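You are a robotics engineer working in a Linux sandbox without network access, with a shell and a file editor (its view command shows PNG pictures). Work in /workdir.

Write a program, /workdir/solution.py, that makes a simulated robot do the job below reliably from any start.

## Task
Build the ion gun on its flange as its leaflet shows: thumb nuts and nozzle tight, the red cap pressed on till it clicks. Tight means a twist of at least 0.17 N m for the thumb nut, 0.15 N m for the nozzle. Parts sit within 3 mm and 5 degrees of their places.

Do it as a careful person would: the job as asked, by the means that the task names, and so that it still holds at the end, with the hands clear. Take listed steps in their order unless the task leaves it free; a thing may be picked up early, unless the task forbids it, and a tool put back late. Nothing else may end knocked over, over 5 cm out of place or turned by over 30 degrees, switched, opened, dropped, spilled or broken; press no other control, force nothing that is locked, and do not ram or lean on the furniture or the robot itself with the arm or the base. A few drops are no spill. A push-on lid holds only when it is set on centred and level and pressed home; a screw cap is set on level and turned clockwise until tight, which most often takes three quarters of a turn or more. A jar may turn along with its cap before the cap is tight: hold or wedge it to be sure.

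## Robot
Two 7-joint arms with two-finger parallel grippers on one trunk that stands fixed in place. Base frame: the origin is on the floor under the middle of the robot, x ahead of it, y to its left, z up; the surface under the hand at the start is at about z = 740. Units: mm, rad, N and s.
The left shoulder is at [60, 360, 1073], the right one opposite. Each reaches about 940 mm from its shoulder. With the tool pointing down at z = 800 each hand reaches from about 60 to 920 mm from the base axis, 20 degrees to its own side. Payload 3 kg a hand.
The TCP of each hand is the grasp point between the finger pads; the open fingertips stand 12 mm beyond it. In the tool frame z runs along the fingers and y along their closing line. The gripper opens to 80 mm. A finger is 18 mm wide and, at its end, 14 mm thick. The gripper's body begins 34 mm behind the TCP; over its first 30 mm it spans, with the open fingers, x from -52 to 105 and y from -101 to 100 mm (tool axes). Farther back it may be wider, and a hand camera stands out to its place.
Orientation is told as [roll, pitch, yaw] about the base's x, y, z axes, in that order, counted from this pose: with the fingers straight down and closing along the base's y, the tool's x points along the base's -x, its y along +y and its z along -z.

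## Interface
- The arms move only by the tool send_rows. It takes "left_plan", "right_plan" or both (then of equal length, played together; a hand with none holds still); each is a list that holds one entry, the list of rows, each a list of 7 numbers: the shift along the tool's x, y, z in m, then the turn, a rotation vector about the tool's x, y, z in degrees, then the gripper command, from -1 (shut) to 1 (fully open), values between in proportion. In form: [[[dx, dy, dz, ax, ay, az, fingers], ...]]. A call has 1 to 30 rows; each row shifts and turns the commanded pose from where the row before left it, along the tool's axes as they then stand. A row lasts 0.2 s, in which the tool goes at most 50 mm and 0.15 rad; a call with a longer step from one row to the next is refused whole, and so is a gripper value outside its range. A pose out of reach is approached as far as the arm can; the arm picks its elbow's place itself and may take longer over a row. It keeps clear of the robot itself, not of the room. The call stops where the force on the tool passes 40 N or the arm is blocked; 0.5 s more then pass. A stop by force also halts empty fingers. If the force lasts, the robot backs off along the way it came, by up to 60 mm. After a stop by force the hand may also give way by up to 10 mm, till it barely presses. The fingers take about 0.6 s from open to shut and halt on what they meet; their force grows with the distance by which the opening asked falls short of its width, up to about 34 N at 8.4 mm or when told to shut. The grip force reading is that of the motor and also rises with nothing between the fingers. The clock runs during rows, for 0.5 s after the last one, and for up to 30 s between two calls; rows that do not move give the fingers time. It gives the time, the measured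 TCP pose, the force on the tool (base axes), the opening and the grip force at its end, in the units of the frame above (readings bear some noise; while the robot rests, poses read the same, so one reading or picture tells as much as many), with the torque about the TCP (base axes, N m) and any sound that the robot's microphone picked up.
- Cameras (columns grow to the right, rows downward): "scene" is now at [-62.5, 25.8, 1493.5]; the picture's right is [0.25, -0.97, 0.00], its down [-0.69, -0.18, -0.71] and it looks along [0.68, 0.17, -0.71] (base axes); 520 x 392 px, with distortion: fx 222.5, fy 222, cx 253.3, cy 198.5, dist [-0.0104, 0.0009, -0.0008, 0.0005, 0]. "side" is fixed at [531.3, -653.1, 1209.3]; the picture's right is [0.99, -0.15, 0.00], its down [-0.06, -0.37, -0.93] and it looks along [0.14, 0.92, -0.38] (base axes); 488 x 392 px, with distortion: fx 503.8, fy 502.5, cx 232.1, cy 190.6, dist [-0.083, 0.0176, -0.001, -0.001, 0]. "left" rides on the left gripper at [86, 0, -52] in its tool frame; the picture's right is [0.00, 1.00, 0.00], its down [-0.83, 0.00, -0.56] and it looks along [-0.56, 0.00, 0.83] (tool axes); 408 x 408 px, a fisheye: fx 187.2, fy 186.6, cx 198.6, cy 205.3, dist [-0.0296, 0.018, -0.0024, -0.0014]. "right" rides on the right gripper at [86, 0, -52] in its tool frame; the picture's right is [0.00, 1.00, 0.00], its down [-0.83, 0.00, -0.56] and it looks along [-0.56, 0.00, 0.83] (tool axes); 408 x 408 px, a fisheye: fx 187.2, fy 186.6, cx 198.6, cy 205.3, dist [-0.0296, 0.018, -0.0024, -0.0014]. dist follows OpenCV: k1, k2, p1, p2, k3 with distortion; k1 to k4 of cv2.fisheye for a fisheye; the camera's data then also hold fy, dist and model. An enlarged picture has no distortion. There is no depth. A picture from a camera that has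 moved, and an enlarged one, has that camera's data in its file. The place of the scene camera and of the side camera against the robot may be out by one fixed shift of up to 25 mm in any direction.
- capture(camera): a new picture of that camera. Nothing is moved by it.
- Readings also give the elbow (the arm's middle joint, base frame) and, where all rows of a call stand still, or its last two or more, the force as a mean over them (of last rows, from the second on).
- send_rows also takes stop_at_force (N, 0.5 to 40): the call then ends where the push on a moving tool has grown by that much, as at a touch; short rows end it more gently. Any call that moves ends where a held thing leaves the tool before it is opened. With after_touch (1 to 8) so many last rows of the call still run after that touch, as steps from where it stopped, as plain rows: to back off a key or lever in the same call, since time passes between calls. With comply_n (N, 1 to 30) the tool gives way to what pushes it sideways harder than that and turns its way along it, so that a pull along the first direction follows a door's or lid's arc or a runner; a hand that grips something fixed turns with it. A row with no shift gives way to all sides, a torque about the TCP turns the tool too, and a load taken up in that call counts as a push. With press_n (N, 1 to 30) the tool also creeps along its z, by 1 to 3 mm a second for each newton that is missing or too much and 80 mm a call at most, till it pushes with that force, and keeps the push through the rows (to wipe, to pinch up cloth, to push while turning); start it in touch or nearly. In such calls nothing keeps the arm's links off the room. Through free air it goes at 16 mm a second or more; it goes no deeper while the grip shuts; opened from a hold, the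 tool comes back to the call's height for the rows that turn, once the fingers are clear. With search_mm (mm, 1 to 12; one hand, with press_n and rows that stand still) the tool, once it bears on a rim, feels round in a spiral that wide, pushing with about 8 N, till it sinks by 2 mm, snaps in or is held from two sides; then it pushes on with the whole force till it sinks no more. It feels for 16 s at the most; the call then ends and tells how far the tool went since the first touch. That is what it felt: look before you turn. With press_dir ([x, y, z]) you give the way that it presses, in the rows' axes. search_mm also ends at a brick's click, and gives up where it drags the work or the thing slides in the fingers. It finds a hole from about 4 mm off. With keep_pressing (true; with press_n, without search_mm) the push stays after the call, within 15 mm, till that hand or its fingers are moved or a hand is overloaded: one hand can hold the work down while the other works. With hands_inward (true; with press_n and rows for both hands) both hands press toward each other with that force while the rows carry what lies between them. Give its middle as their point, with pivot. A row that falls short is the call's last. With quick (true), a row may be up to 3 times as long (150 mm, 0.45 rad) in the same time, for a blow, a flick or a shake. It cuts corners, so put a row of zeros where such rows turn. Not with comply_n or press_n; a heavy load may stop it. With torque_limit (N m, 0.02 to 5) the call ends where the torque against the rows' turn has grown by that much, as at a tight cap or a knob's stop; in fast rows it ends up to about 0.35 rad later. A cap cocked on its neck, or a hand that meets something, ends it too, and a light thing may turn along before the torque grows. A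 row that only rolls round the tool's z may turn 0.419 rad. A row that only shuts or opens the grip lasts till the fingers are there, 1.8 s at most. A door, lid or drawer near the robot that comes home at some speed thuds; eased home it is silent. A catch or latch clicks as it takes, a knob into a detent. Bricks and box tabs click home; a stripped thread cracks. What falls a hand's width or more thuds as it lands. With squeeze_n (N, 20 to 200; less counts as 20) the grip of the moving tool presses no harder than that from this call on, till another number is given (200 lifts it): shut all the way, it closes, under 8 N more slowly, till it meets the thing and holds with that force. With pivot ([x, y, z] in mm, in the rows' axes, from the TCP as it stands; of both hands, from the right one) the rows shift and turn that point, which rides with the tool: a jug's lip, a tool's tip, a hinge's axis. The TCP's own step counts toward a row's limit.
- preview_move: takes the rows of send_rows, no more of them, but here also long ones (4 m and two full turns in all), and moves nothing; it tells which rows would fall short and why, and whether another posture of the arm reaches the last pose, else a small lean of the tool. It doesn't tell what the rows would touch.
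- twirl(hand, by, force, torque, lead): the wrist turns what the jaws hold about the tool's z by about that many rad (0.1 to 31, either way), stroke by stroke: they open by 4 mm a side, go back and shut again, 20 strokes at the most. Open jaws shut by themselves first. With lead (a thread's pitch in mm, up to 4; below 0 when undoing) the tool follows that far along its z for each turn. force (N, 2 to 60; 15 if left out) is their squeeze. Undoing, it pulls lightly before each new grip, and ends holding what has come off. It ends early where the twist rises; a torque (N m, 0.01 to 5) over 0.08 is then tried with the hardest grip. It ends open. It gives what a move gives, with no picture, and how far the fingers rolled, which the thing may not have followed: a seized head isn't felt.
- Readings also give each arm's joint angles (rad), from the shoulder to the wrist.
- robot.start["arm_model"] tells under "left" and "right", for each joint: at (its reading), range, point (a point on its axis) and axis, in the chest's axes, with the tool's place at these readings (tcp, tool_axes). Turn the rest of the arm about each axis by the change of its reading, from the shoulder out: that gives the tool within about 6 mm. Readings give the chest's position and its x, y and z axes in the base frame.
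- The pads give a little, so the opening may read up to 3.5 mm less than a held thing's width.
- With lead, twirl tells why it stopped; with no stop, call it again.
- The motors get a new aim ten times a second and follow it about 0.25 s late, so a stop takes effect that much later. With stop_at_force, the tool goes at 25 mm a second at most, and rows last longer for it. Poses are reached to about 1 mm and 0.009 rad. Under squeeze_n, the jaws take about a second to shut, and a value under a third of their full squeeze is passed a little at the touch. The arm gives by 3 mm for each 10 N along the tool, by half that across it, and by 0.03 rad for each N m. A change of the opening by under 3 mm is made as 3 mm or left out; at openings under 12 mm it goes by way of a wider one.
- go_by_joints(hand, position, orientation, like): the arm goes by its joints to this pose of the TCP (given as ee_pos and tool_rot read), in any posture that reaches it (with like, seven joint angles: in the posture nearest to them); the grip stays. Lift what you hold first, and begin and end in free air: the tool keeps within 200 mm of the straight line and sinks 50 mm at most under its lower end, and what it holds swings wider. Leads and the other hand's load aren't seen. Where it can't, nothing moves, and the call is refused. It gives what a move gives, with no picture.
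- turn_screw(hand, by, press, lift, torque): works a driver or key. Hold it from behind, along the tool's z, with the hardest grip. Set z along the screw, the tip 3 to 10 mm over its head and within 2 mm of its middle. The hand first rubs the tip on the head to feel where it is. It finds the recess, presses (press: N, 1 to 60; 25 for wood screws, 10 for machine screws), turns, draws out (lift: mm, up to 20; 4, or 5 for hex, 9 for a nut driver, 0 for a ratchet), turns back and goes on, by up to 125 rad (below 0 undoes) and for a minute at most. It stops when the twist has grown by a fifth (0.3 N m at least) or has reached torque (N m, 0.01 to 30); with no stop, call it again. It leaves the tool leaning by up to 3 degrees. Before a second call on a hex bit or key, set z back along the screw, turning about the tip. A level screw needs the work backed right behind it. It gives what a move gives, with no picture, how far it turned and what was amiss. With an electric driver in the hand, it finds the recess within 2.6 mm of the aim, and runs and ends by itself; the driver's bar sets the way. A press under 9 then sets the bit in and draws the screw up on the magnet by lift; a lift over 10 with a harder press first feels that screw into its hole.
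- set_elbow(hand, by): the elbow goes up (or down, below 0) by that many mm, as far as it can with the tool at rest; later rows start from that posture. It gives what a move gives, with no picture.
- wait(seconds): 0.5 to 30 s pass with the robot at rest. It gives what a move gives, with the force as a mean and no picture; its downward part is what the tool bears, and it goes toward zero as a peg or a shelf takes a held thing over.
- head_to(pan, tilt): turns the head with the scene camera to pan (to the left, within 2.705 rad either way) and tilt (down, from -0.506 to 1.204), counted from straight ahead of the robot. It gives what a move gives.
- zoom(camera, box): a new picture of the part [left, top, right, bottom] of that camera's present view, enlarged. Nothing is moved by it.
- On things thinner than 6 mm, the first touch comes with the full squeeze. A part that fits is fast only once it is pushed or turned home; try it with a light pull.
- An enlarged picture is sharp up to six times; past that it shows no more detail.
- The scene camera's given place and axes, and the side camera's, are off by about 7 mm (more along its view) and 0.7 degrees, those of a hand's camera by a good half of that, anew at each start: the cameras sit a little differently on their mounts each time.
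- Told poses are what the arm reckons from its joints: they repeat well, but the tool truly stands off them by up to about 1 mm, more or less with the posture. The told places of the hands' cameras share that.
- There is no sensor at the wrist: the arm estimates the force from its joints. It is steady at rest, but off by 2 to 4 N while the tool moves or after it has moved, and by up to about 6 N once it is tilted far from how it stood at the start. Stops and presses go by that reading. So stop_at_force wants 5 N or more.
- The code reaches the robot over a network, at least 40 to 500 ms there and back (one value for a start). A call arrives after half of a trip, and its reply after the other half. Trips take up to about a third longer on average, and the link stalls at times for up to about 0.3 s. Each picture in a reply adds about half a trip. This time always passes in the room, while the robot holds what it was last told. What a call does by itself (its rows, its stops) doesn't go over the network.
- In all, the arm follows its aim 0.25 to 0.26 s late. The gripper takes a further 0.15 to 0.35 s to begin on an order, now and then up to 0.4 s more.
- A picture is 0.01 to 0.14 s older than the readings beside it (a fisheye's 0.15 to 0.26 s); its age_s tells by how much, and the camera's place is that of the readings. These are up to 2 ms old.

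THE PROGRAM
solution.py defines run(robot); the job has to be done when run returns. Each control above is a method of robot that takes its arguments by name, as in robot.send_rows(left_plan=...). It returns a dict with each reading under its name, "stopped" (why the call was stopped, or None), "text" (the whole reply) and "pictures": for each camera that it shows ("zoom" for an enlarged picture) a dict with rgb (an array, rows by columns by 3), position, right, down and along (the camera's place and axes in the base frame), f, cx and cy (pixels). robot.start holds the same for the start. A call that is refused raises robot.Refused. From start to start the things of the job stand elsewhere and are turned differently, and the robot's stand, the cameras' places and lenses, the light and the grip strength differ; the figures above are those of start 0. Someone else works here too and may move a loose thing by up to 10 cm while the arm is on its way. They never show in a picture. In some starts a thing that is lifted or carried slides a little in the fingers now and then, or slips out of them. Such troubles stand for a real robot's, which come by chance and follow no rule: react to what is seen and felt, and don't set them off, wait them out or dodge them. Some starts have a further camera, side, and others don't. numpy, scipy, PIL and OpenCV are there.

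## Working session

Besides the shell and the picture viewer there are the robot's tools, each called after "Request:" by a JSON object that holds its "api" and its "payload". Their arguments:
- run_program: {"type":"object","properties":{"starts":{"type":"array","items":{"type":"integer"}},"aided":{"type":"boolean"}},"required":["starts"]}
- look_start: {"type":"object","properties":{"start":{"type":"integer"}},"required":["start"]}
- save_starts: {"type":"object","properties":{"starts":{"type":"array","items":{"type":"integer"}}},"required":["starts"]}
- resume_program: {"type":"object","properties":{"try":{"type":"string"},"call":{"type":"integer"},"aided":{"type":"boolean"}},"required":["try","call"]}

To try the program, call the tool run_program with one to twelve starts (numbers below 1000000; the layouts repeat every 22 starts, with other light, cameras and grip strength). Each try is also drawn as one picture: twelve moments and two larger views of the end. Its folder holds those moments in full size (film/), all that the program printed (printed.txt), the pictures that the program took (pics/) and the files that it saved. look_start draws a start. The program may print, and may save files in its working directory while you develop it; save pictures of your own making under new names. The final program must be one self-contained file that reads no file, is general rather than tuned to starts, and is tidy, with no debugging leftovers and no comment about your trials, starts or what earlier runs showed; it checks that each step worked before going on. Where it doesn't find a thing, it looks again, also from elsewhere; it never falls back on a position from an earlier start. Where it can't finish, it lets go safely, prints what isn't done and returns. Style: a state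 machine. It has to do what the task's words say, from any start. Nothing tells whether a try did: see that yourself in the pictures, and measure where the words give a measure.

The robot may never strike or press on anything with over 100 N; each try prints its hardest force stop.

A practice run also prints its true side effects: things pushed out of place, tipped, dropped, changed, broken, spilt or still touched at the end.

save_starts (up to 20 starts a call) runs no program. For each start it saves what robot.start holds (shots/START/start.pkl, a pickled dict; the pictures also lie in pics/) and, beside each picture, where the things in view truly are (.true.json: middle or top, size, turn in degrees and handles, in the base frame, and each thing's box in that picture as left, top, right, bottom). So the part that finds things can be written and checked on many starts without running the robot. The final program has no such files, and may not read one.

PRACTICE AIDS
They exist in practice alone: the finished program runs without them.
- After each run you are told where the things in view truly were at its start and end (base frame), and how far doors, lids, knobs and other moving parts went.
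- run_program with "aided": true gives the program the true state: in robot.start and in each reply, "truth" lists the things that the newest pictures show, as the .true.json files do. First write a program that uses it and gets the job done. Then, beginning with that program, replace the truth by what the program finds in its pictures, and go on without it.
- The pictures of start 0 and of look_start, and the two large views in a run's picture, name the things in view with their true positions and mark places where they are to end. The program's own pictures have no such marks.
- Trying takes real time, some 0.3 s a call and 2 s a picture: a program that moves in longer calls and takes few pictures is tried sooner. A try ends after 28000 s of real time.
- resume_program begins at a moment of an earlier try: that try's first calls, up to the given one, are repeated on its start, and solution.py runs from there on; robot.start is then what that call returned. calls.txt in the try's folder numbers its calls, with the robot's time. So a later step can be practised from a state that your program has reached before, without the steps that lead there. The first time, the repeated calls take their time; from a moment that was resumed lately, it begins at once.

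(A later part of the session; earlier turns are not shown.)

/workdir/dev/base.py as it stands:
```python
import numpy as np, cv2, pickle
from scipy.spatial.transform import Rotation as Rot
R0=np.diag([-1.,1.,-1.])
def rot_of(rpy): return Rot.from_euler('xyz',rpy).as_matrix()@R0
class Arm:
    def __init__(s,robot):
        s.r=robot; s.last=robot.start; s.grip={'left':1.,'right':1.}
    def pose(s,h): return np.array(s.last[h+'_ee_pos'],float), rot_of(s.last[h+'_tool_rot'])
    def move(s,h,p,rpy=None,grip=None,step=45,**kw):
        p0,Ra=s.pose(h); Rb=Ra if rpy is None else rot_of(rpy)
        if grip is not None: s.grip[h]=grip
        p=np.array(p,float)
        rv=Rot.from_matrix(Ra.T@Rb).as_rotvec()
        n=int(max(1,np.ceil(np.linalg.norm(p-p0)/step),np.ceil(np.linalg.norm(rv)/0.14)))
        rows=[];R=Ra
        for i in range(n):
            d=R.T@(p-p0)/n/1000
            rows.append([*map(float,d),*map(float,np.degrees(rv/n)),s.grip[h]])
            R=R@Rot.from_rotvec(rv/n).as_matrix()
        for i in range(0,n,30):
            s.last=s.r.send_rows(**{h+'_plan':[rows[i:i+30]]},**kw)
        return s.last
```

View /workdir/runs/003_start0/film.png

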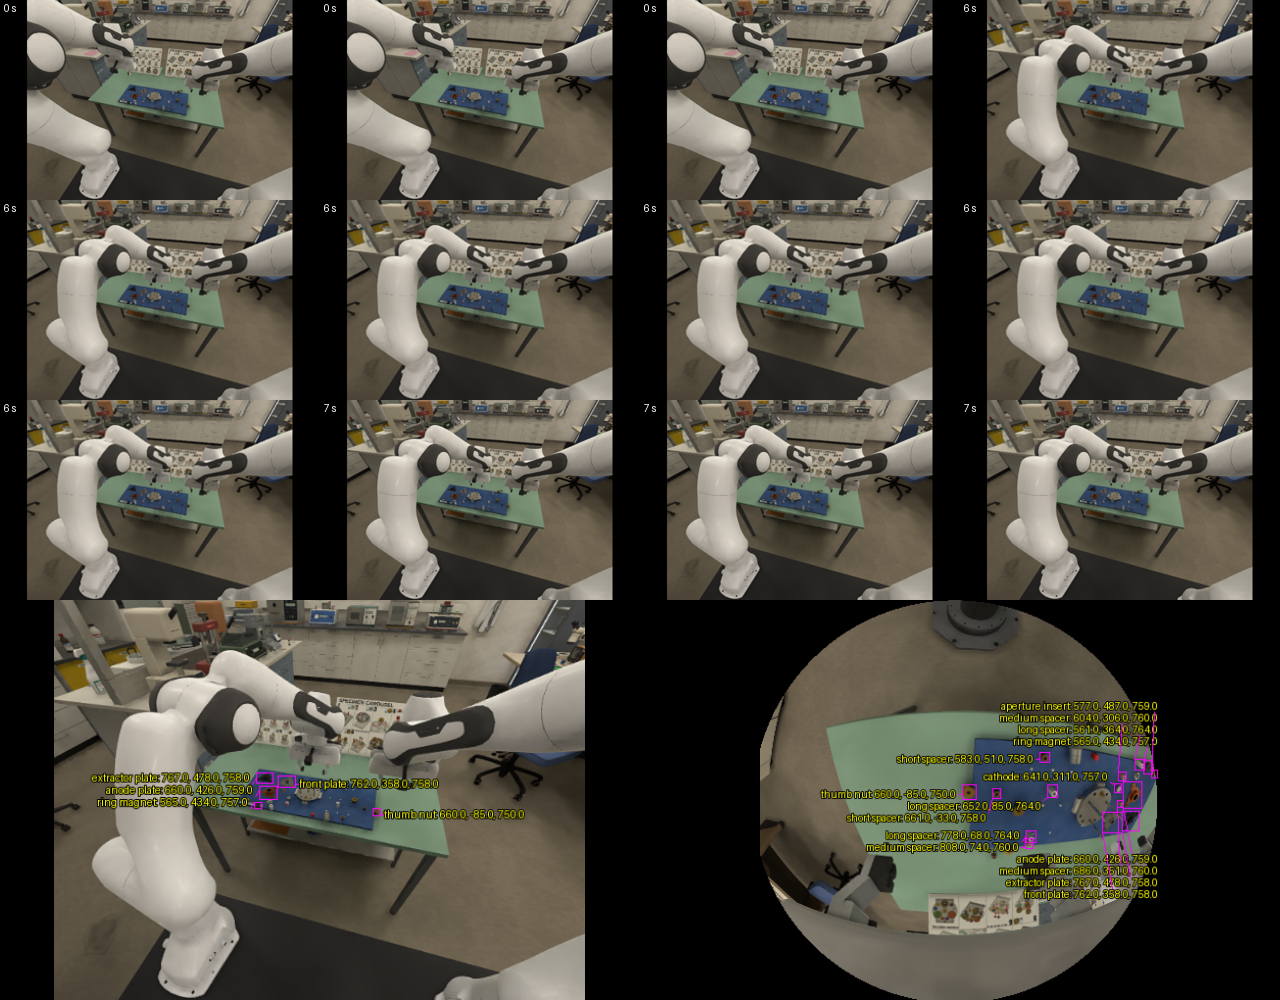

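```bash
cd /workdir; cat > dev/mont.py <<'EOF'
import sys
from PIL import Image, ImageDraw
def mont(files,out,cols=3,size=None,label=True):
    ims=[Image.open(f).convert('RGB') for f in files]
    if size: ims=[i.resize((size,int(size*i.height/i.width)),Image.LANCZOS) for i in ims]
    w=max(i.width for i in ims);h=max(i.height for i in ims)
    rows=(len(ims)+cols-1)//cols
    M=Image.new('RGB',(w*min(cols,len(ims)),h*rows))
    for k,i in enumerate(ims):
        if label: ImageDraw.Draw(i).text((3,3),'/'.join(files[k].split('/')[-1:]),fill=(255,255,0))
        M.paste(i,((k%cols)*w,(k//cols)*h))
    M.save(out)
if __name__=='__main__':
    mont(sys.argv[4:],sys.argv[1],int(sys.argv[2]),int(sys.argv[3]))
EOF
python3 dev/mont.py /tmp/m.png 2 700 runs/003_start0/{a_left,b_zoom,d_left,e_zoom}.png
```

```text
(no output)
```

View /tmp/m.png

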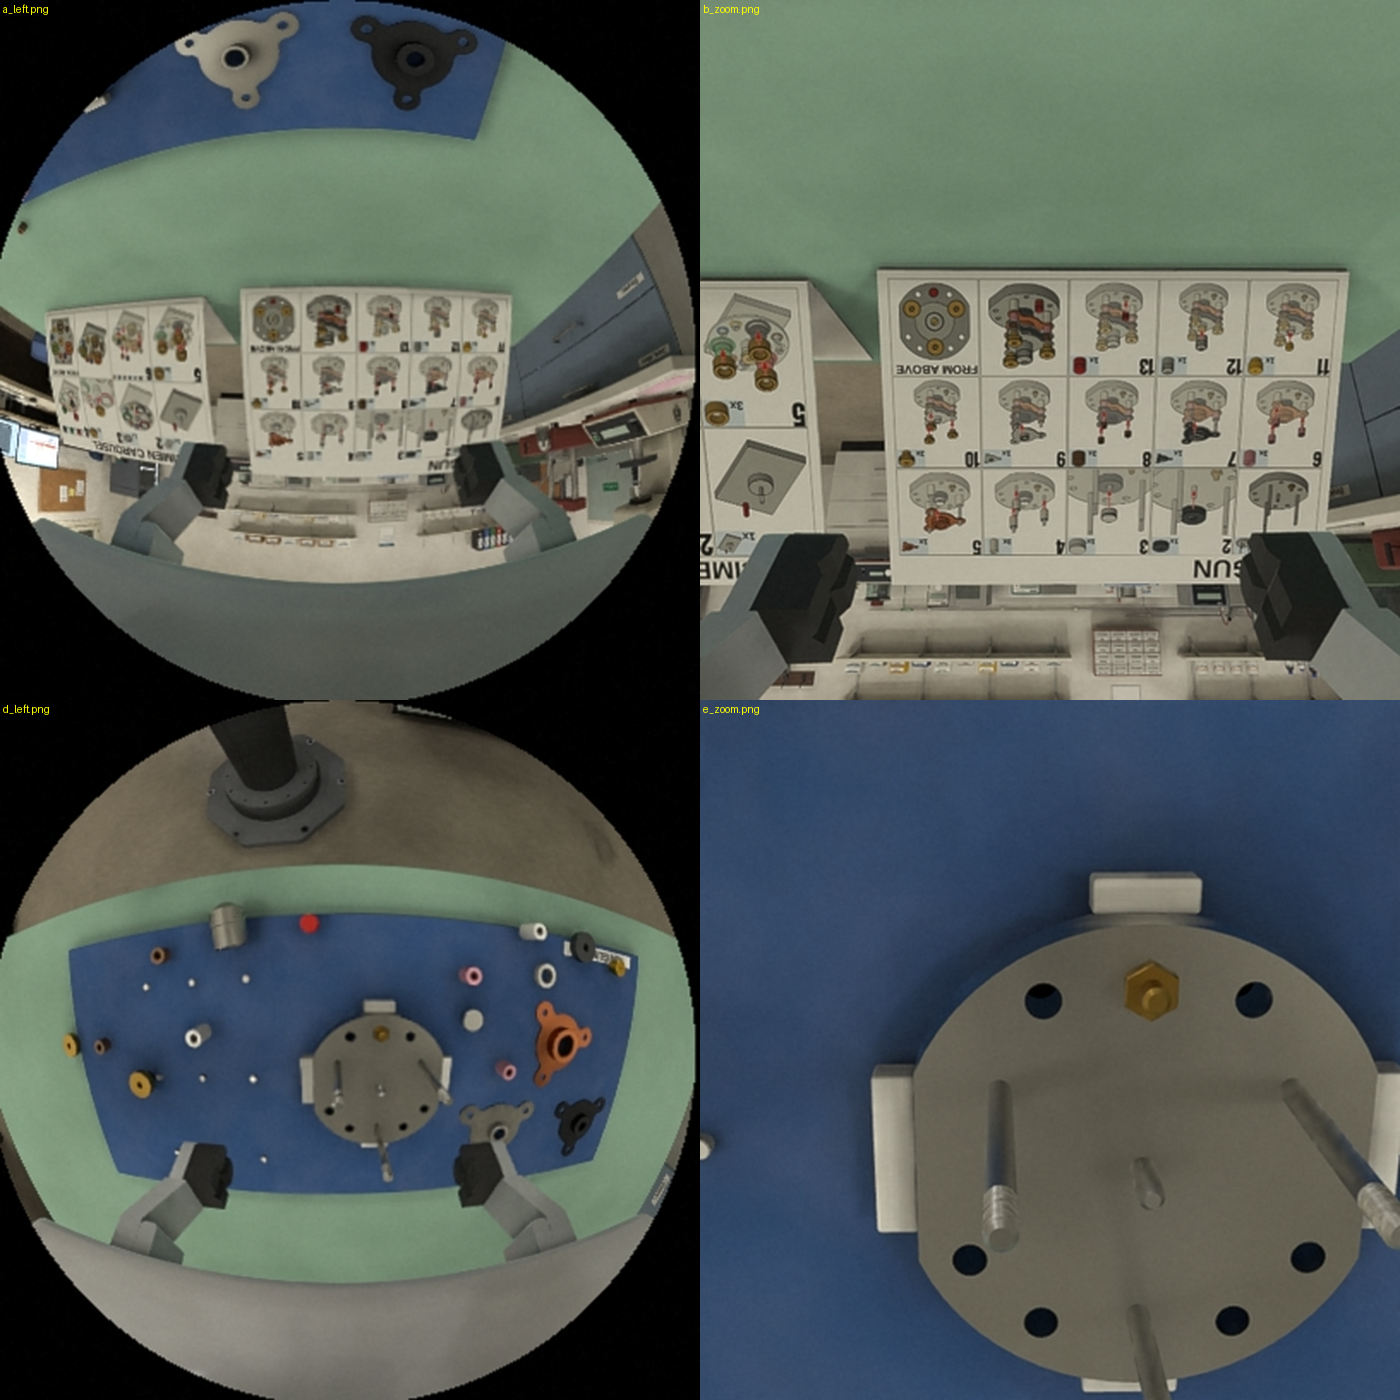

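```bash
cd /workdir; cat dev/base.py > solution.py; cat >> solution.py <<'EOF'
from PIL import Image
def sv(r,n,rot=False):
    for c,p in r['pictures'].items():
        Image.fromarray(p['rgb'][::-1,::-1] if rot else p['rgb']).save(f'{n}_{c}.png')
def run(robot):
    a=Arm(robot)
    r=a.move('left',[920,470,1000],[0,-0.75,0]); print(r['text'])
    r=robot.capture(camera='left'); sv(r,'a')
    for j,y in enumerate([250,205,160]):
        for i,x in enumerate([290,245,200,155,110]):
            r=robot.zoom(camera='left',box=[x-36,y-36,x+36,y+36]); sv(r,f'p{j}{i}',True)
EOF
```

```text
(no output)
```

Request:
{"api": "run_program", "payload": {"starts": [0]}}

```text
start 0: the program ran to its end; ended at 11 s after 17 calls; force stops 0; side effects: none; picture: runs/004_start0/film.png
truly, at the start (base frame, mm): ring magnet middle [565.0, 434.0, 757.0], turned -24.0 degrees; cathode middle [641.0, 311.0, 757.0], turned 114.0 degrees; long spacer middle [652.0, 85.0, 764.0], turned 168.0 degrees; long spacer middle [561.0, 364.0, 764.0], turned 175.0 degrees; long spacer middle [778.0, 68.0, 764.0], turned 18.0 degrees; anode plate middle [660.0, 426.0, 759.0], turned 10.0 degrees; medium spacer middle [686.0, 351.0, 760.0], turned -69.0 degrees; medium spacer middle [604.0, 306.0, 760.0], turned 40.0 degrees; medium spacer middle [808.0, 74.0, 760.0], turned 153.0 degrees; extractor plate middle [767.0, 478.0, 758.0], turned -90.0 degrees; short spacer middle [661.0, -33.0, 758.0], turned 157.0 degrees; short spacer middle [583.0, 51.0, 758.0], turned -89.0 degrees; short spacer middle [868.0, -6.0, 746.0], turned 57.0 degrees; front plate middle [762.0, 358.0, 758.0], turned -90.0 degrees; aperture insert middle [577.0, 487.0, 759.0], turned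 -175.0 degrees; thumb nut middle [660.0, -85.0, 750.0], turned -66.0 degrees
truly, at the end (base frame, mm): ring magnet middle [565.0, 434.0, 757.0], turned -24.0 degrees; cathode middle [641.0, 311.0, 757.0], turned 114.0 degrees; long spacer middle [652.0, 85.0, 764.0], turned 168.0 degrees; long spacer middle [561.0, 364.0, 764.0], turned 175.0 degrees; long spacer middle [778.0, 68.0, 764.0], turned 18.0 degrees; anode plate middle [660.0, 426.0, 759.0], turned 10.0 degrees; medium spacer middle [686.0, 351.0, 760.0], turned -69.0 degrees; medium spacer middle [604.0, 306.0, 760.0], turned 40.0 degrees; medium spacer middle [808.0, 74.0, 760.0], turned 153.0 degrees; extractor plate middle [767.0, 478.0, 758.0], turned -90.0 degrees; short spacer middle [661.0, -33.0, 758.0], turned 157.0 degrees; short spacer middle [583.0, 51.0, 758.0], turned -89.0 degrees; short spacer middle [868.0, -6.0, 746.0], turned 57.0 degrees; front plate middle [762.0, 358.0, 758.0], turned -90.0 degrees; aperture insert middle [577.0, 487.0, 759.0], turned -175.0 degrees; thumb nut middle [660.0, -85.0, 750.0], turned -66.0 degrees
clock: 2.6
left_ee_pos: [919.7, 469.0, 998.8]
left_tool_rot: [0.0, -0.745, -0.002]
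left_ft_force: [0.2, -0.2, -0.7]
left_ft_torque: [-0.07, -0.03, 0.34]
left_width: 80.1
left_gripper_force: 0.2
left_joint angles: [-0.187, 0.846, 0.087, 1.271, 0.138, 0.291, -0.272]
left_elbow: [347.0, 407.0, 1221.0]
right_ee_pos: [569.2, -111.1, 997.7]
right_tool_rot: [-0.002, 0.0, 0.003]
right_ft_force: [-1.2, 0.8, 1.2]
right_ft_torque: [-0.12, -0.14, -0.08]
right_width: 80.1
right_gripper_force: 0.1
right_joint angles: [0.354, 0.136, 0.103, 2.094, -0.019, 0.913, 0.464]
right_elbow: [174.0, -309.1, 1374.9]
left joints allow a turn about the tool's z of: [4.014, -2.793]
chest position: [0.1, 0.2, 1072.9]
chest axes: [[1.0, -0.0001, -0.0001], [0.0001, 1.0, -0.0001], [0.0001, 0.0001, 1.0]]
head pan, tilt: [0.25, 0.785]
```

```bash
cd /workdir; python3 dev/mont.py /tmp/m.png 3 520 runs/004_start0/p0*.png runs/004_start0/a_left.png;  python3 dev/mont.py /tmp/m2.png 3 520 runs/004_start0/p1*.png; python3 dev/mont.py /tmp/m3.png 3 520 runs/004_start0/p2*.png
```

```text
(no output)
```

View /tmp/m.png

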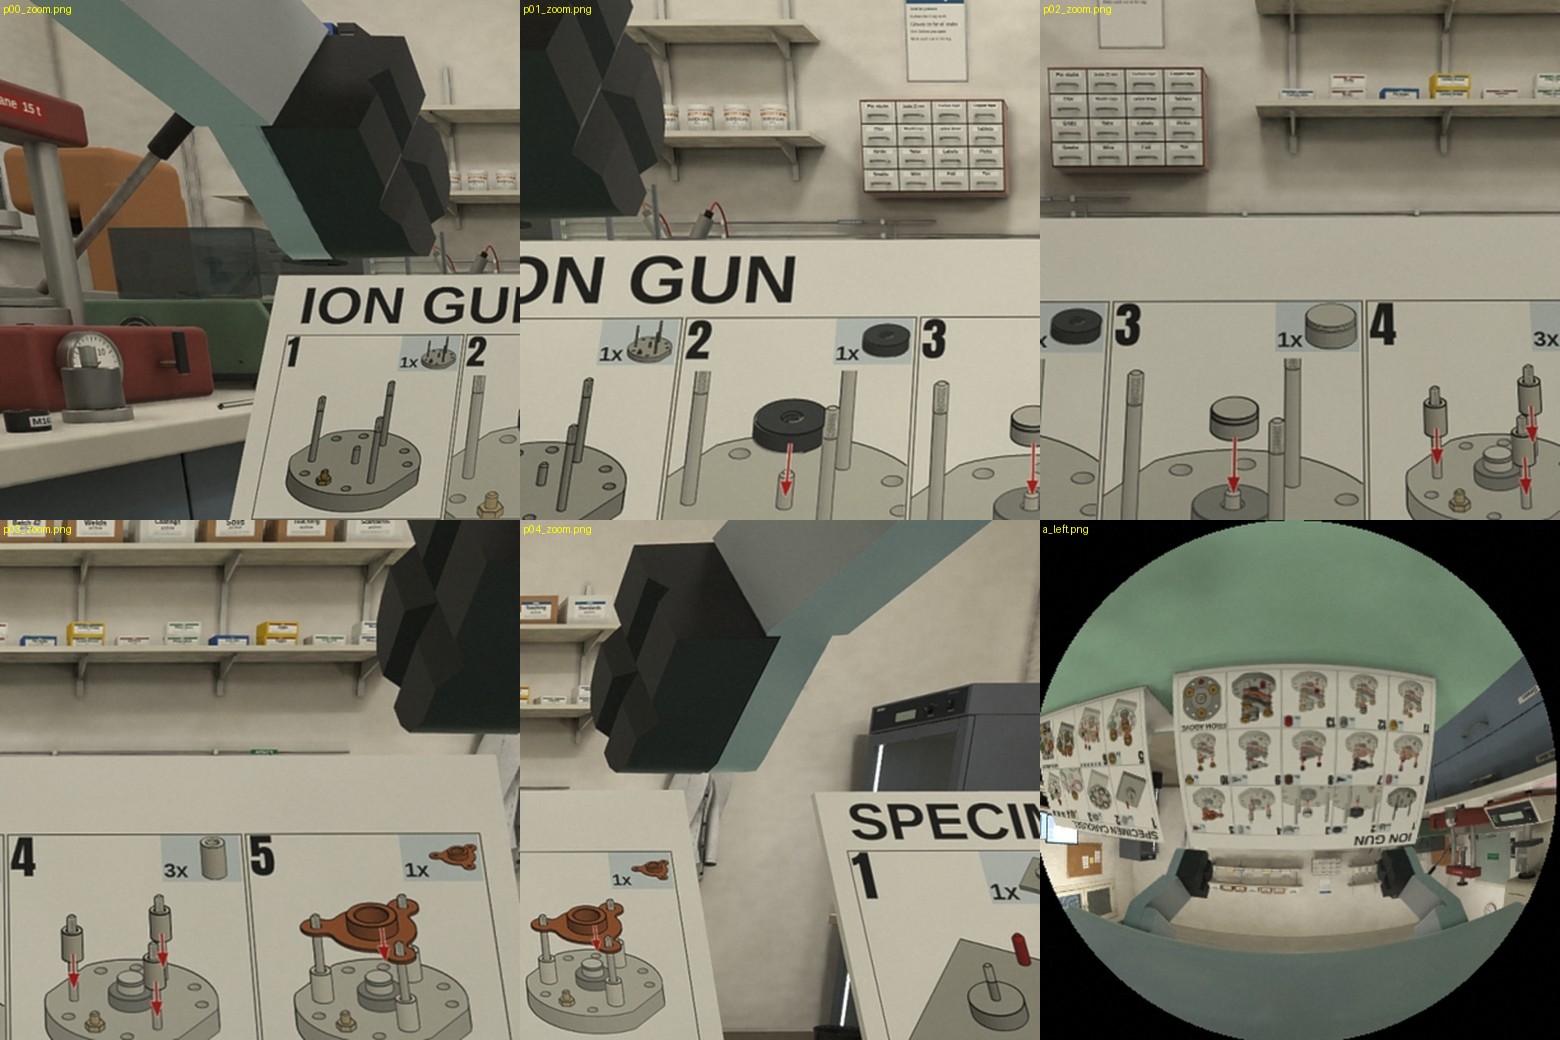

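View /tmp/m2.png

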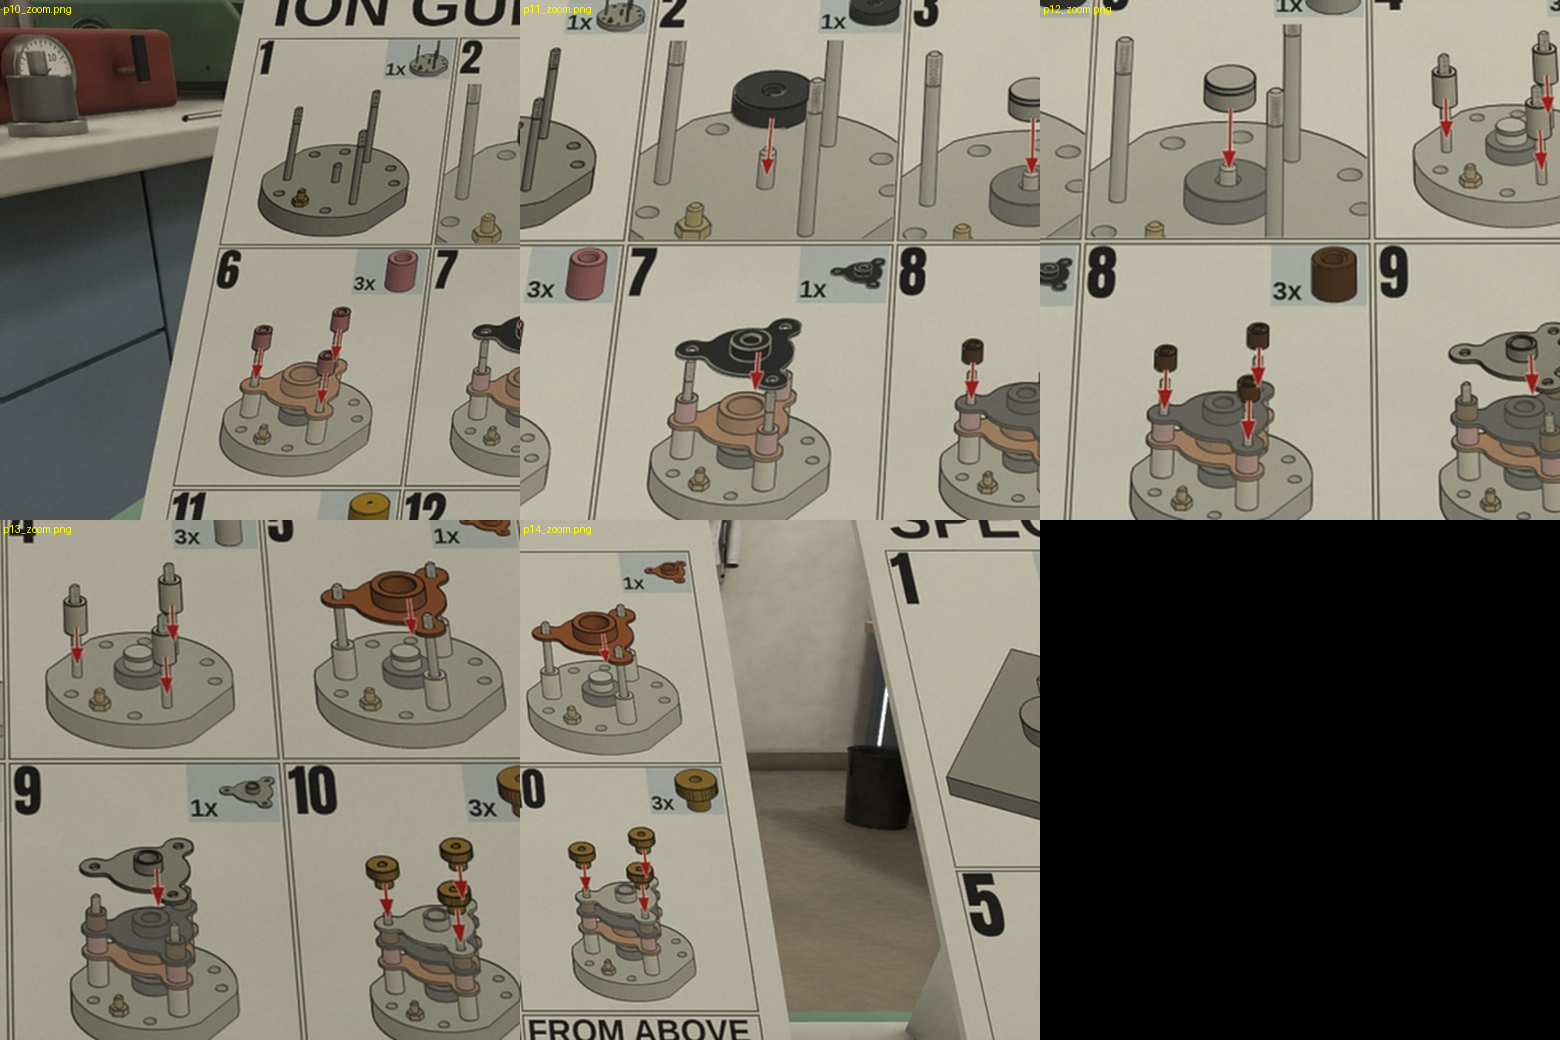

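View /tmp/m3.png

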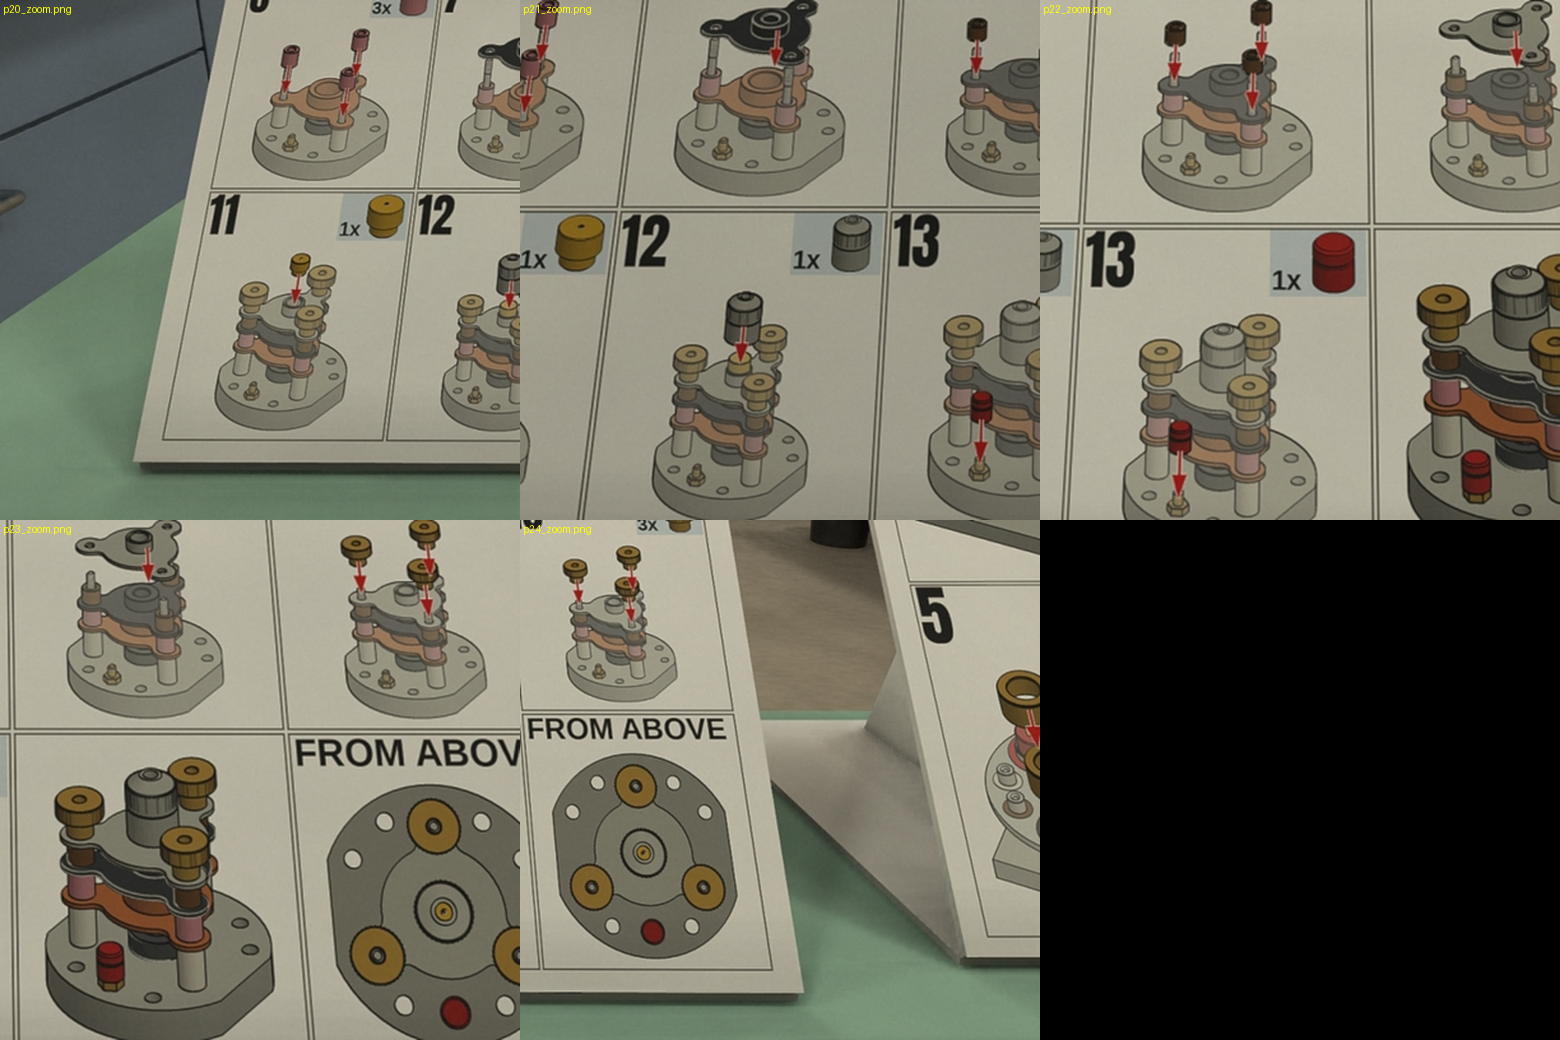

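```bash
cd /workdir; python3 - <<'EOF'
import json,pickle,collections
for s in range(20):
    d=pickle.load(open(f'shots/{s}/start.pkl','rb'))
    T={}
    for c in d['pictures']:
        for t in json.load(open(f'shots/{s}/pics/000_{c}.true.json'))['things']:
            T[(t['name'],tuple(t['centre']))]=t
    print(s,list(d['pictures']),d['left_ee_pos'],d['right_ee_pos'],len(T))
    print('   ',' '.join(f"{t['name'][:3]}{t['name'].split()[-1][0]}({t['centre'][0]:.0f},{t['centre'][1]:.0f},{t['foot_top_z'][0]:.0f}{',t%d'%t['tilt'] if t['tilt'] else ''})" for t in T.values()))
EOF
```

```text
0 ['scene', 'right', 'left', 'side'] [541.5, 408.1, 1079.4] [569.1, -110.8, 997.8] 16
    rinm(565,434,752) catc(641,311,752) lons(652,85,752) lons(561,364,752) lons(778,68,752) anop(660,426,752) meds(686,351,752) meds(604,306,752) meds(808,74,752) extp(767,478,752) shos(661,-33,752) shos(583,51,752) shos(868,-6,740) frop(762,358,752) apei(577,487,752) thun(660,-85,739,t4)
1 ['scene', 'right', 'left', 'side'] [518.1, 236.9, 1056.5] [516.9, -265.6, 1074.9] 16
    rinm(619,267,752) catc(594,95,752) lons(564,19,740) lons(668,271,752) lons(808,-60,752) anop(526,364,733,t16) meds(549,186,740) meds(621,36,752) meds(869,-41,740) extp(750,370,752) shos(677,-146,752) shos(609,-168,752) shos(759,-271,740) frop(757,250,752) apei(668,447,740) thun(788,-229,740)
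2 ['scene', 'right', 'left', 'side'] [518.5, 215.3, 1003.2] [549.9, -324.3, 1046.7] 16
    rinm(663,360,740) catc(611,149,752) lons(698,162,752) lons(655,196,752) lons(870,-123,740) anop(651,279,752) meds(626,-40,752) meds(551,-141,737,t90) meds(818,-156,752) extp(776,278,752) shos(696,-271,752) shos(607,-267,752) shos(820,-189,752) frop(769,158,752) apei(581,334,752) thun(751,-325,740,t180)
3 ['scene', 'right', 'left', 'side'] [613.9, 227.2, 1084.5] [515.5, -252.1, 1027.5] 16
    rinm(683,231,752) catc(646,118,752) lons(563,-159,740) lons(705,280,752) lons(841,-91,752) anop(646,346,752) meds(597,-42,752) meds(570,-79,740) meds(802,-55,752) extp(829,342,752) shos(874,-155,740) shos(627,-159,752) shos(819,-278,740) frop(813,223,752) apei(682,433,740) thun(820,-258,740,t180)
4 ['scene', 'right', 'left', 'side'] [582.6, 188.0, 1050.4] [479.4, -226.3, 1036.2] 16
    rinm(709,217,752) catc(562,117,740) lons(649,-63,752) lons(708,172,752) lons(793,-42,752) anop(631,384,740,t12) meds(559,-22,740) meds(583,216,752) meds(806,-114,752) extp(792,308,752) shos(850,-243,740) shos(855,-206,740) shos(618,-239,752) frop(784,189,752) apei(609,-25,752) thun(850,-135,739,t4)
5 ['scene', 'right', 'left', 'side'] [535.5, 193.6, 1031.0] [614.6, -183.1, 1062.2] 16
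    rinm(590,130,752) catc(555,421,752) lons(664,23,752) lons(647,249,752) lons(804,34,752) anop(625,335,752) meds(608,46,752) meds(606,245,752) meds(786,-11,752) extp(757,381,752) shos(715,-69,752) shos(603,-84,752) shos(780,-68,752) frop(765,261,752) apei(589,174,752) thun(605,-141,752)
6 ['scene', 'right', 'left', 'side'] [567.6, 102.0, 1001.5] [550.8, -299.0, 1026.1] 16
    rinm(610,274,752) catc(598,225,752) lons(601,16,752) lons(574,-139,752) lons(817,-166,752) anop(688,228,752) meds(568,12,740) meds(545,-243,740) meds(783,-149,752) extp(805,249,752) shos(698,-324,737,t90) shos(779,-317,740) shos(554,-301,740) frop(790,130,752) apei(676,350,736,t90) thun(645,-175,752)
7 ['scene', 'right', 'left', 'side'] [571.3, 212.2, 1044.7] [536.9, -298.7, 996.3] 16
    rinm(554,44,737,t45) catc(647,331,752) lons(543,-27,740,t90) lons(687,270,752) lons(782,-55,752) anop(541,412,736,t15) meds(597,70,752) meds(577,233,752) meds(867,-70,740) extp(757,358,752) shos(593,-201,752) shos(679,-163,752) shos(851,-213,740) frop(757,238,752) apei(539,149,740) thun(783,-219,740)
8 ['scene', 'right', 'left', 'side'] [531.5, 95.7, 1065.0] [476.4, -305.2, 1044.7] 16
    rinm(659,136,752) catc(714,190,752) lons(750,-118,752) lons(586,-35,752) lons(788,-104,752) anop(679,299,752) meds(573,215,740,t90) meds(629,-49,752) meds(839,-131,740) extp(803,288,752) shos(806,-259,752) shos(822,-306,740) shos(648,-289,740) frop(789,169,752) apei(562,107,735,t70) thun(532,-246,740,t90)
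9 ['scene', 'right', 'left', 'side'] [618.9, 201.5, 994.5] [532.2, -335.3, 1028.8] 16
    rinm(750,219,752) catc(740,170,752) lons(611,-37,740) lons(651,-40,752) lons(833,-92,752) anop(630,347,752) meds(606,215,740) meds(623,143,752) meds(889,-81,752) extp(828,310,752) shos(798,-116,752) shos(709,-154,752) shos(840,-260,740) frop(825,190,752) apei(609,268,740) thun(708,-216,752)
10 ['scene', 'right', 'left', 'side'] [588.6, 113.1, 1069.9] [423.4, -347.8, 1023.2] 16
    rinm(700,88,752) catc(575,23,752) lons(652,129,752) lons(602,-143,752) lons(798,-196,752) anop(606,255,752) meds(604,104,752) meds(638,-179,752) meds(839,-233,740) extp(798,205,752) shos(718,-310,752) shos(735,-211,752) shos(602,-243,752) frop(780,86,752) apei(546,183,740,t180) thun(577,-358,740)
11 ['scene', 'right', 'left', 'side'] [572.8, 206.4, 1045.8] [583.3, -343.2, 1041.5] 16
    rinm(596,122,752) catc(731,318,752) lons(597,-23,752) lons(677,264,752) lons(852,-58,740) anop(626,382,752) meds(557,-196,740) meds(652,35,752) meds(793,-46,752) extp(803,352,752) shos(779,-216,740,t90) shos(657,-72,752) shos(644,-226,740) frop(792,233,752) apei(572,236,740) thun(828,-133,752)
12 ['scene', 'right', 'left', 'side'] [561.3, 139.2, 1087.0] [617.5, -261.9, 1102.8] 16
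    rinm(598,158,740,t36) catc(743,383,752) lons(688,174,752) lons(612,202,752) lons(875,-99,740) anop(662,414,733,t20) meds(581,48,740) meds(595,-38,752) meds(785,-103,752) extp(834,325,752) shos(591,-91,752) shos(685,-86,752) shos(747,-198,752) frop(817,206,752) apei(761,289,752) thun(816,-239,739,t4)
13 ['scene', 'right', 'left', 'side'] [547.5, 257.4, 1056.9] [535.2, -297.2, 1087.2] 16
    rinm(772,375,740) catc(641,373,740) lons(620,-19,752) lons(569,-174,740) lons(804,-58,752) anop(663,242,752) meds(608,-120,752) meds(768,-114,752) meds(802,-106,752) extp(804,293,752) shos(874,-265,740) shos(777,-161,752) shos(827,-176,752) frop(795,173,752) apei(586,310,740) thun(671,-208,752)
14 ['scene', 'right', 'left', 'side'] [481.3, 183.8, 1092.7] [456.0, -240.8, 1078.3] 16
    rinm(561,325,752) catc(692,191,752) lons(610,61,752) lons(623,-25,752) lons(821,-83,752) anop(640,315,752) meds(576,-36,752) meds(547,2,740,t90) meds(788,-81,752) extp(762,317,752) shos(591,-203,752) shos(603,-290,740) shos(853,-142,740) frop(762,197,752) thun(864,-242,740) thun(646,-228,752)
15 ['scene', 'right', 'left', 'side'] [564.5, 264.2, 1001.2] [546.3, -275.3, 1003.9] 16
    rinm(534,398,737,t38) catc(628,-2,752) lons(543,214,740) lons(545,98,737,t90) lons(866,-11,740) anop(562,306,752) meds(613,162,752) meds(629,35,752) meds(844,-48,752) extp(754,375,752) shos(863,-236,740) shos(766,-227,740) shos(699,-262,740) frop(761,255,752) apei(646,284,752) thun(630,-229,740)
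16 ['scene', 'right', 'left', 'side'] [680.6, 146.3, 1025.3] [450.5, -285.1, 1038.9] 16
    rinm(609,231,740) catc(740,157,752) lons(584,75,737,t90) lons(580,-74,740) lons(813,-67,752) anop(706,362,739,t13) meds(659,79,752) meds(596,-41,752) meds(887,-126,740) extp(841,282,752) shos(673,-195,752) shos(759,-337,740) shos(582,-324,740) frop(823,163,752) apei(839,387,740,t180) thun(675,-307,740)
17 ['scene', 'right', 'left', 'side'] [552.4, 101.4, 1047.9] [464.9, -225.8, 1023.3] 16
    rinm(612,269,740,t45) catc(629,189,752) lons(568,-157,740) lons(643,-54,752) lons(875,-191,740) anop(701,262,752) meds(559,-206,740) meds(557,-21,740,t180) meds(797,-147,752) extp(825,250,752) shos(692,-226,752) shos(866,-314,740,t180) shos(747,-382,740) frop(606,65,752) apei(745,184,752) thun(661,-299,739,t4)
18 ['scene', 'right', 'left', 'side'] [569.4, 145.2, 1018.9] [471.9, -268.0, 1012.4] 16
    rinm(595,50,752) catc(568,-42,739,t85) lons(592,162,740) lons(679,-70,752) lons(843,-80,752) anop(701,370,752) meds(709,-61,752) meds(659,15,752) meds(799,-78,752) extp(830,319,752) shos(840,-148,752) shos(734,-246,740) shos(714,-97,752) frop(813,200,752) apei(591,207,740) thun(797,-273,740)
19 ['scene', 'right', 'left', 'side'] [476.5, 235.5, 1033.9] [480.1, -204.8, 1026.1] 16
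    rinm(666,240,752) catc(555,-37,740,t180) lons(630,55,752) lons(565,11,740) lons(794,23,752) anop(661,415,752) meds(566,-98,740) meds(664,301,752) meds(838,-27,752) extp(778,373,752) shos(598,-102,752) shos(680,-268,740) shos(691,-190,740) frop(775,253,752) apei(598,342,752) thun(737,-226,740)
```

```bash
cd /workdir; python3 - <<'EOF'
from PIL import Image, ImageDraw
import pickle
M=Image.new('RGB',(400*4,280*5))
for s in range(20):
    d=pickle.load(open(f'shots/{s}/start.pkl','rb'))
    im=Image.fromarray(d['pictures']['left']['rgb']).crop((20,100,320,310)).resize((400,280),Image.LANCZOS)
    ImageDraw.Draw(im).text((3,3),str(s),fill=(255,255,0))
    M.paste(im,(s%4*400,s//4*280))
M.save('/tmp/m.png')
EOF
```

```text
(no output)
```

View /tmp/m.png

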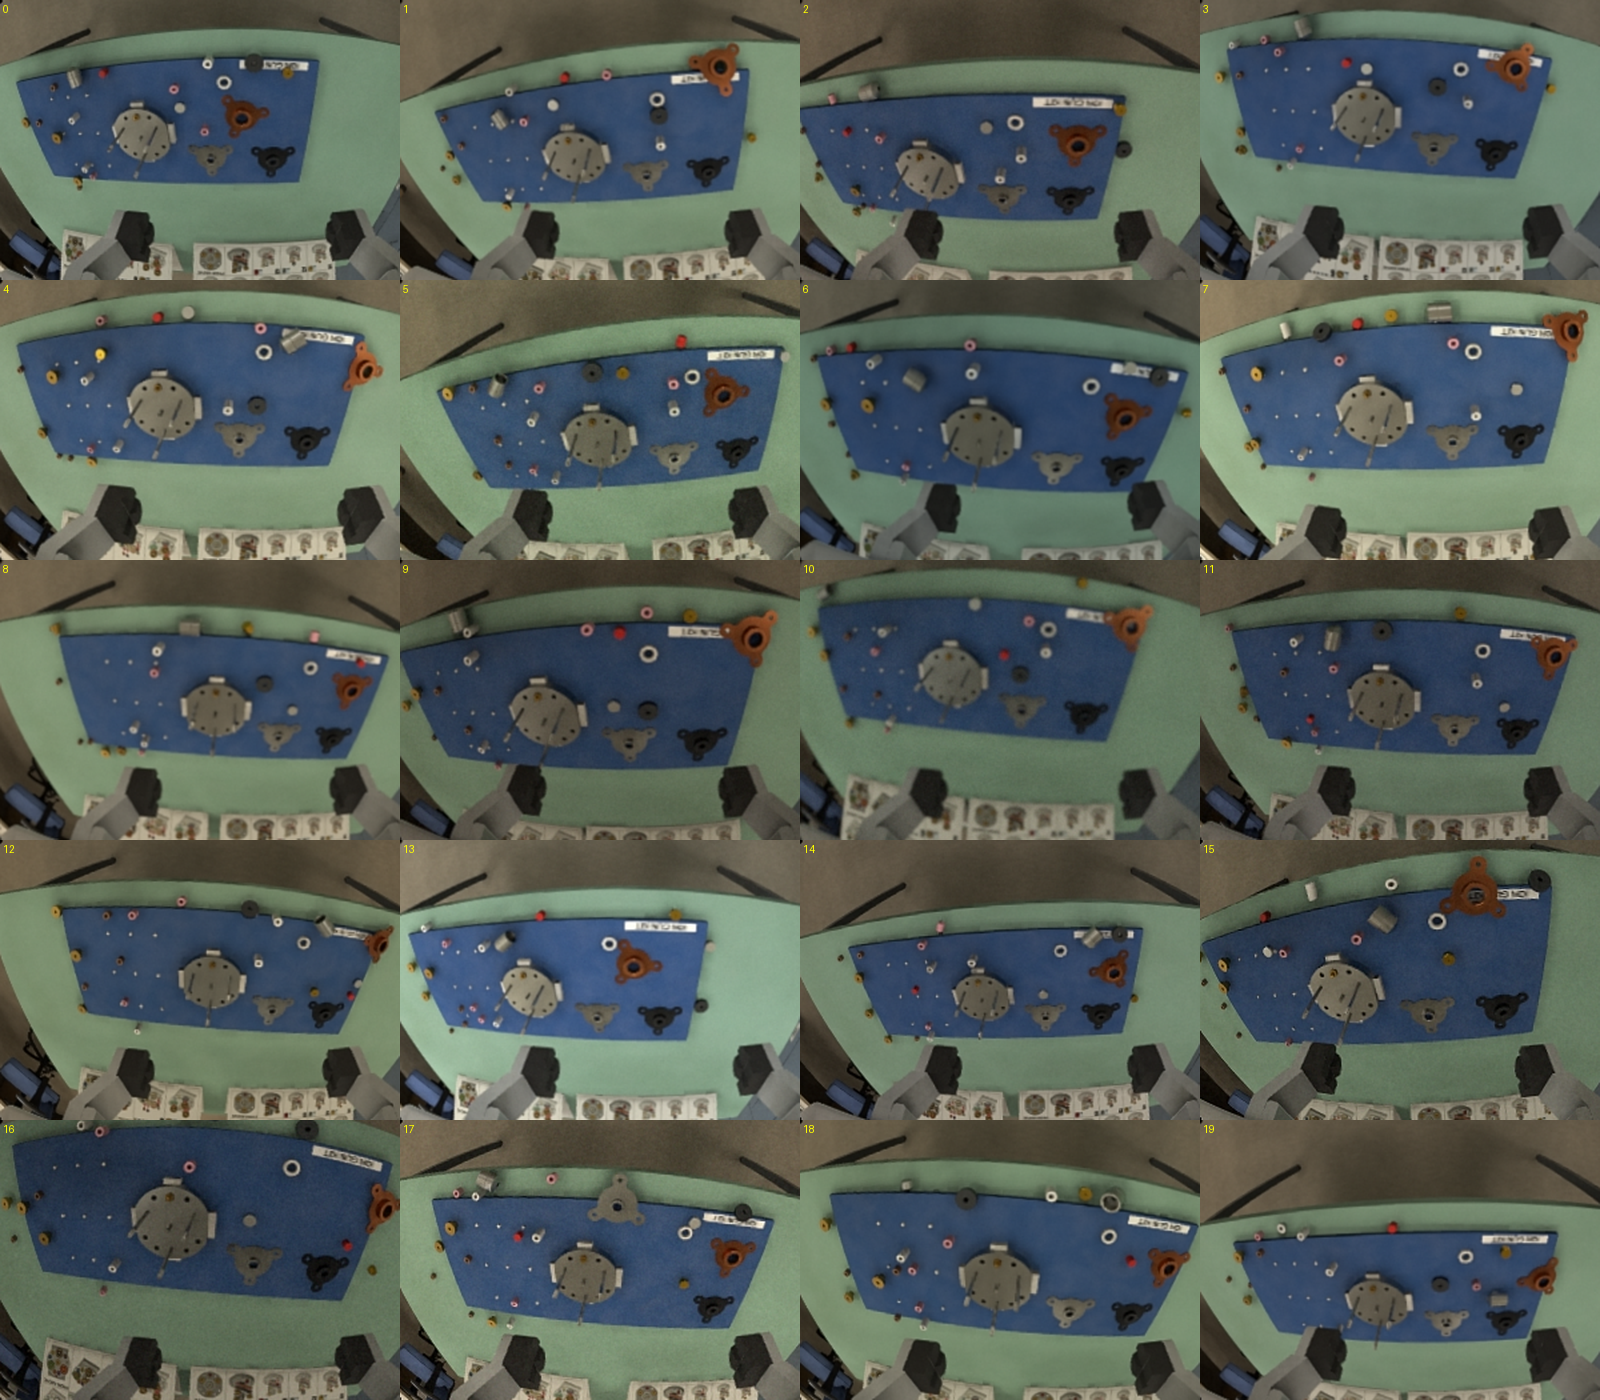

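```bash
cd /workdir
cat dev/base.py > solution.py; cat >> solution.py <<'EOF'
from PIL import Image
LOG=[]
def keep(r,n,a):
    for c,p in r['pictures'].items():
        LOG.append(dict(name=n,cam=c,pic=p,**{k:a.last[k] for k in a.last if k.endswith(('ee_pos','tool_rot','width'))}))
        Image.fromarray(p['rgb']).save(f'{n}.png')
def proj(p,X):
    d=np.array(X,float)-p['position']; x,y,z=d@p['right'],d@p['down'],d@p['along']
    r=np.hypot(x,y); t=np.arctan2(r,z); k=p['dist']; td=t*(1+k[0]*t**2+k[1]*t**4+k[2]*t**6+k[3]*t**8)
    return p['cx']+p['f']*td*x/r, p['cy']+p['fy']*td*y/r
def zoom(a,h,X,half,n):
    p=a.r.capture(camera=h)['pictures'][h]; u,v=proj(p,X)
    keep(a.r.zoom(camera=h,box=[int(u-half),int(v-half),int(u+half),int(v+half)]),n,a)
def run(robot):
    a=Arm(robot)
    a.move('left',[600,250,1050],[0,0,0])
    # right camera looks at the left gripper from the side
    r=a.move('right',[600,-100,1080],[0,0,np.pi/2]); print(r['stopped'],r['right_ee_pos'],r['right_tool_rot'])
    r=a.move('right',[600,-60,1090],[0,-0.9,np.pi/2]); print(r['stopped'],r['right_ee_pos'],r['right_tool_rot'])
    r=a.move('right',[600,-60,1090]); 
    for nm,yaw in (('s',0),('q',0.785),('f',np.pi/2),('b',-np.pi/2)):
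        r=a.move('left',[600,250,1050],[0,0,yaw],grip=1); r=a.move('left',[600,250,1050],[0,0,yaw]);print(r['stopped'],r['left_ee_pos'],r['left_tool_rot'])
        zoom(a,'right',[600,250,1120],70,nm+'_wide')
        zoom(a,'right',[600,250,1070],32,nm+'_near')
        if nm in 'sf':
            r=a.move('left',[600,250,1050],[0,0,yaw],grip=-0.6);r=a.move('left',[600,250,1050],[0,0,yaw]);print(r['left_width'])
            zoom(a,'right',[600,250,1070],32,nm+'_shut')
    pickle.dump(LOG,open('log.pkl','wb'))
EOF
cat > dev/base2.py <<'EOF'
EOF
sed -n '/^from PIL import Image/,/^def run/p' solution.py | head -n -1 > dev/base2.py
```

```text
(no output)
```

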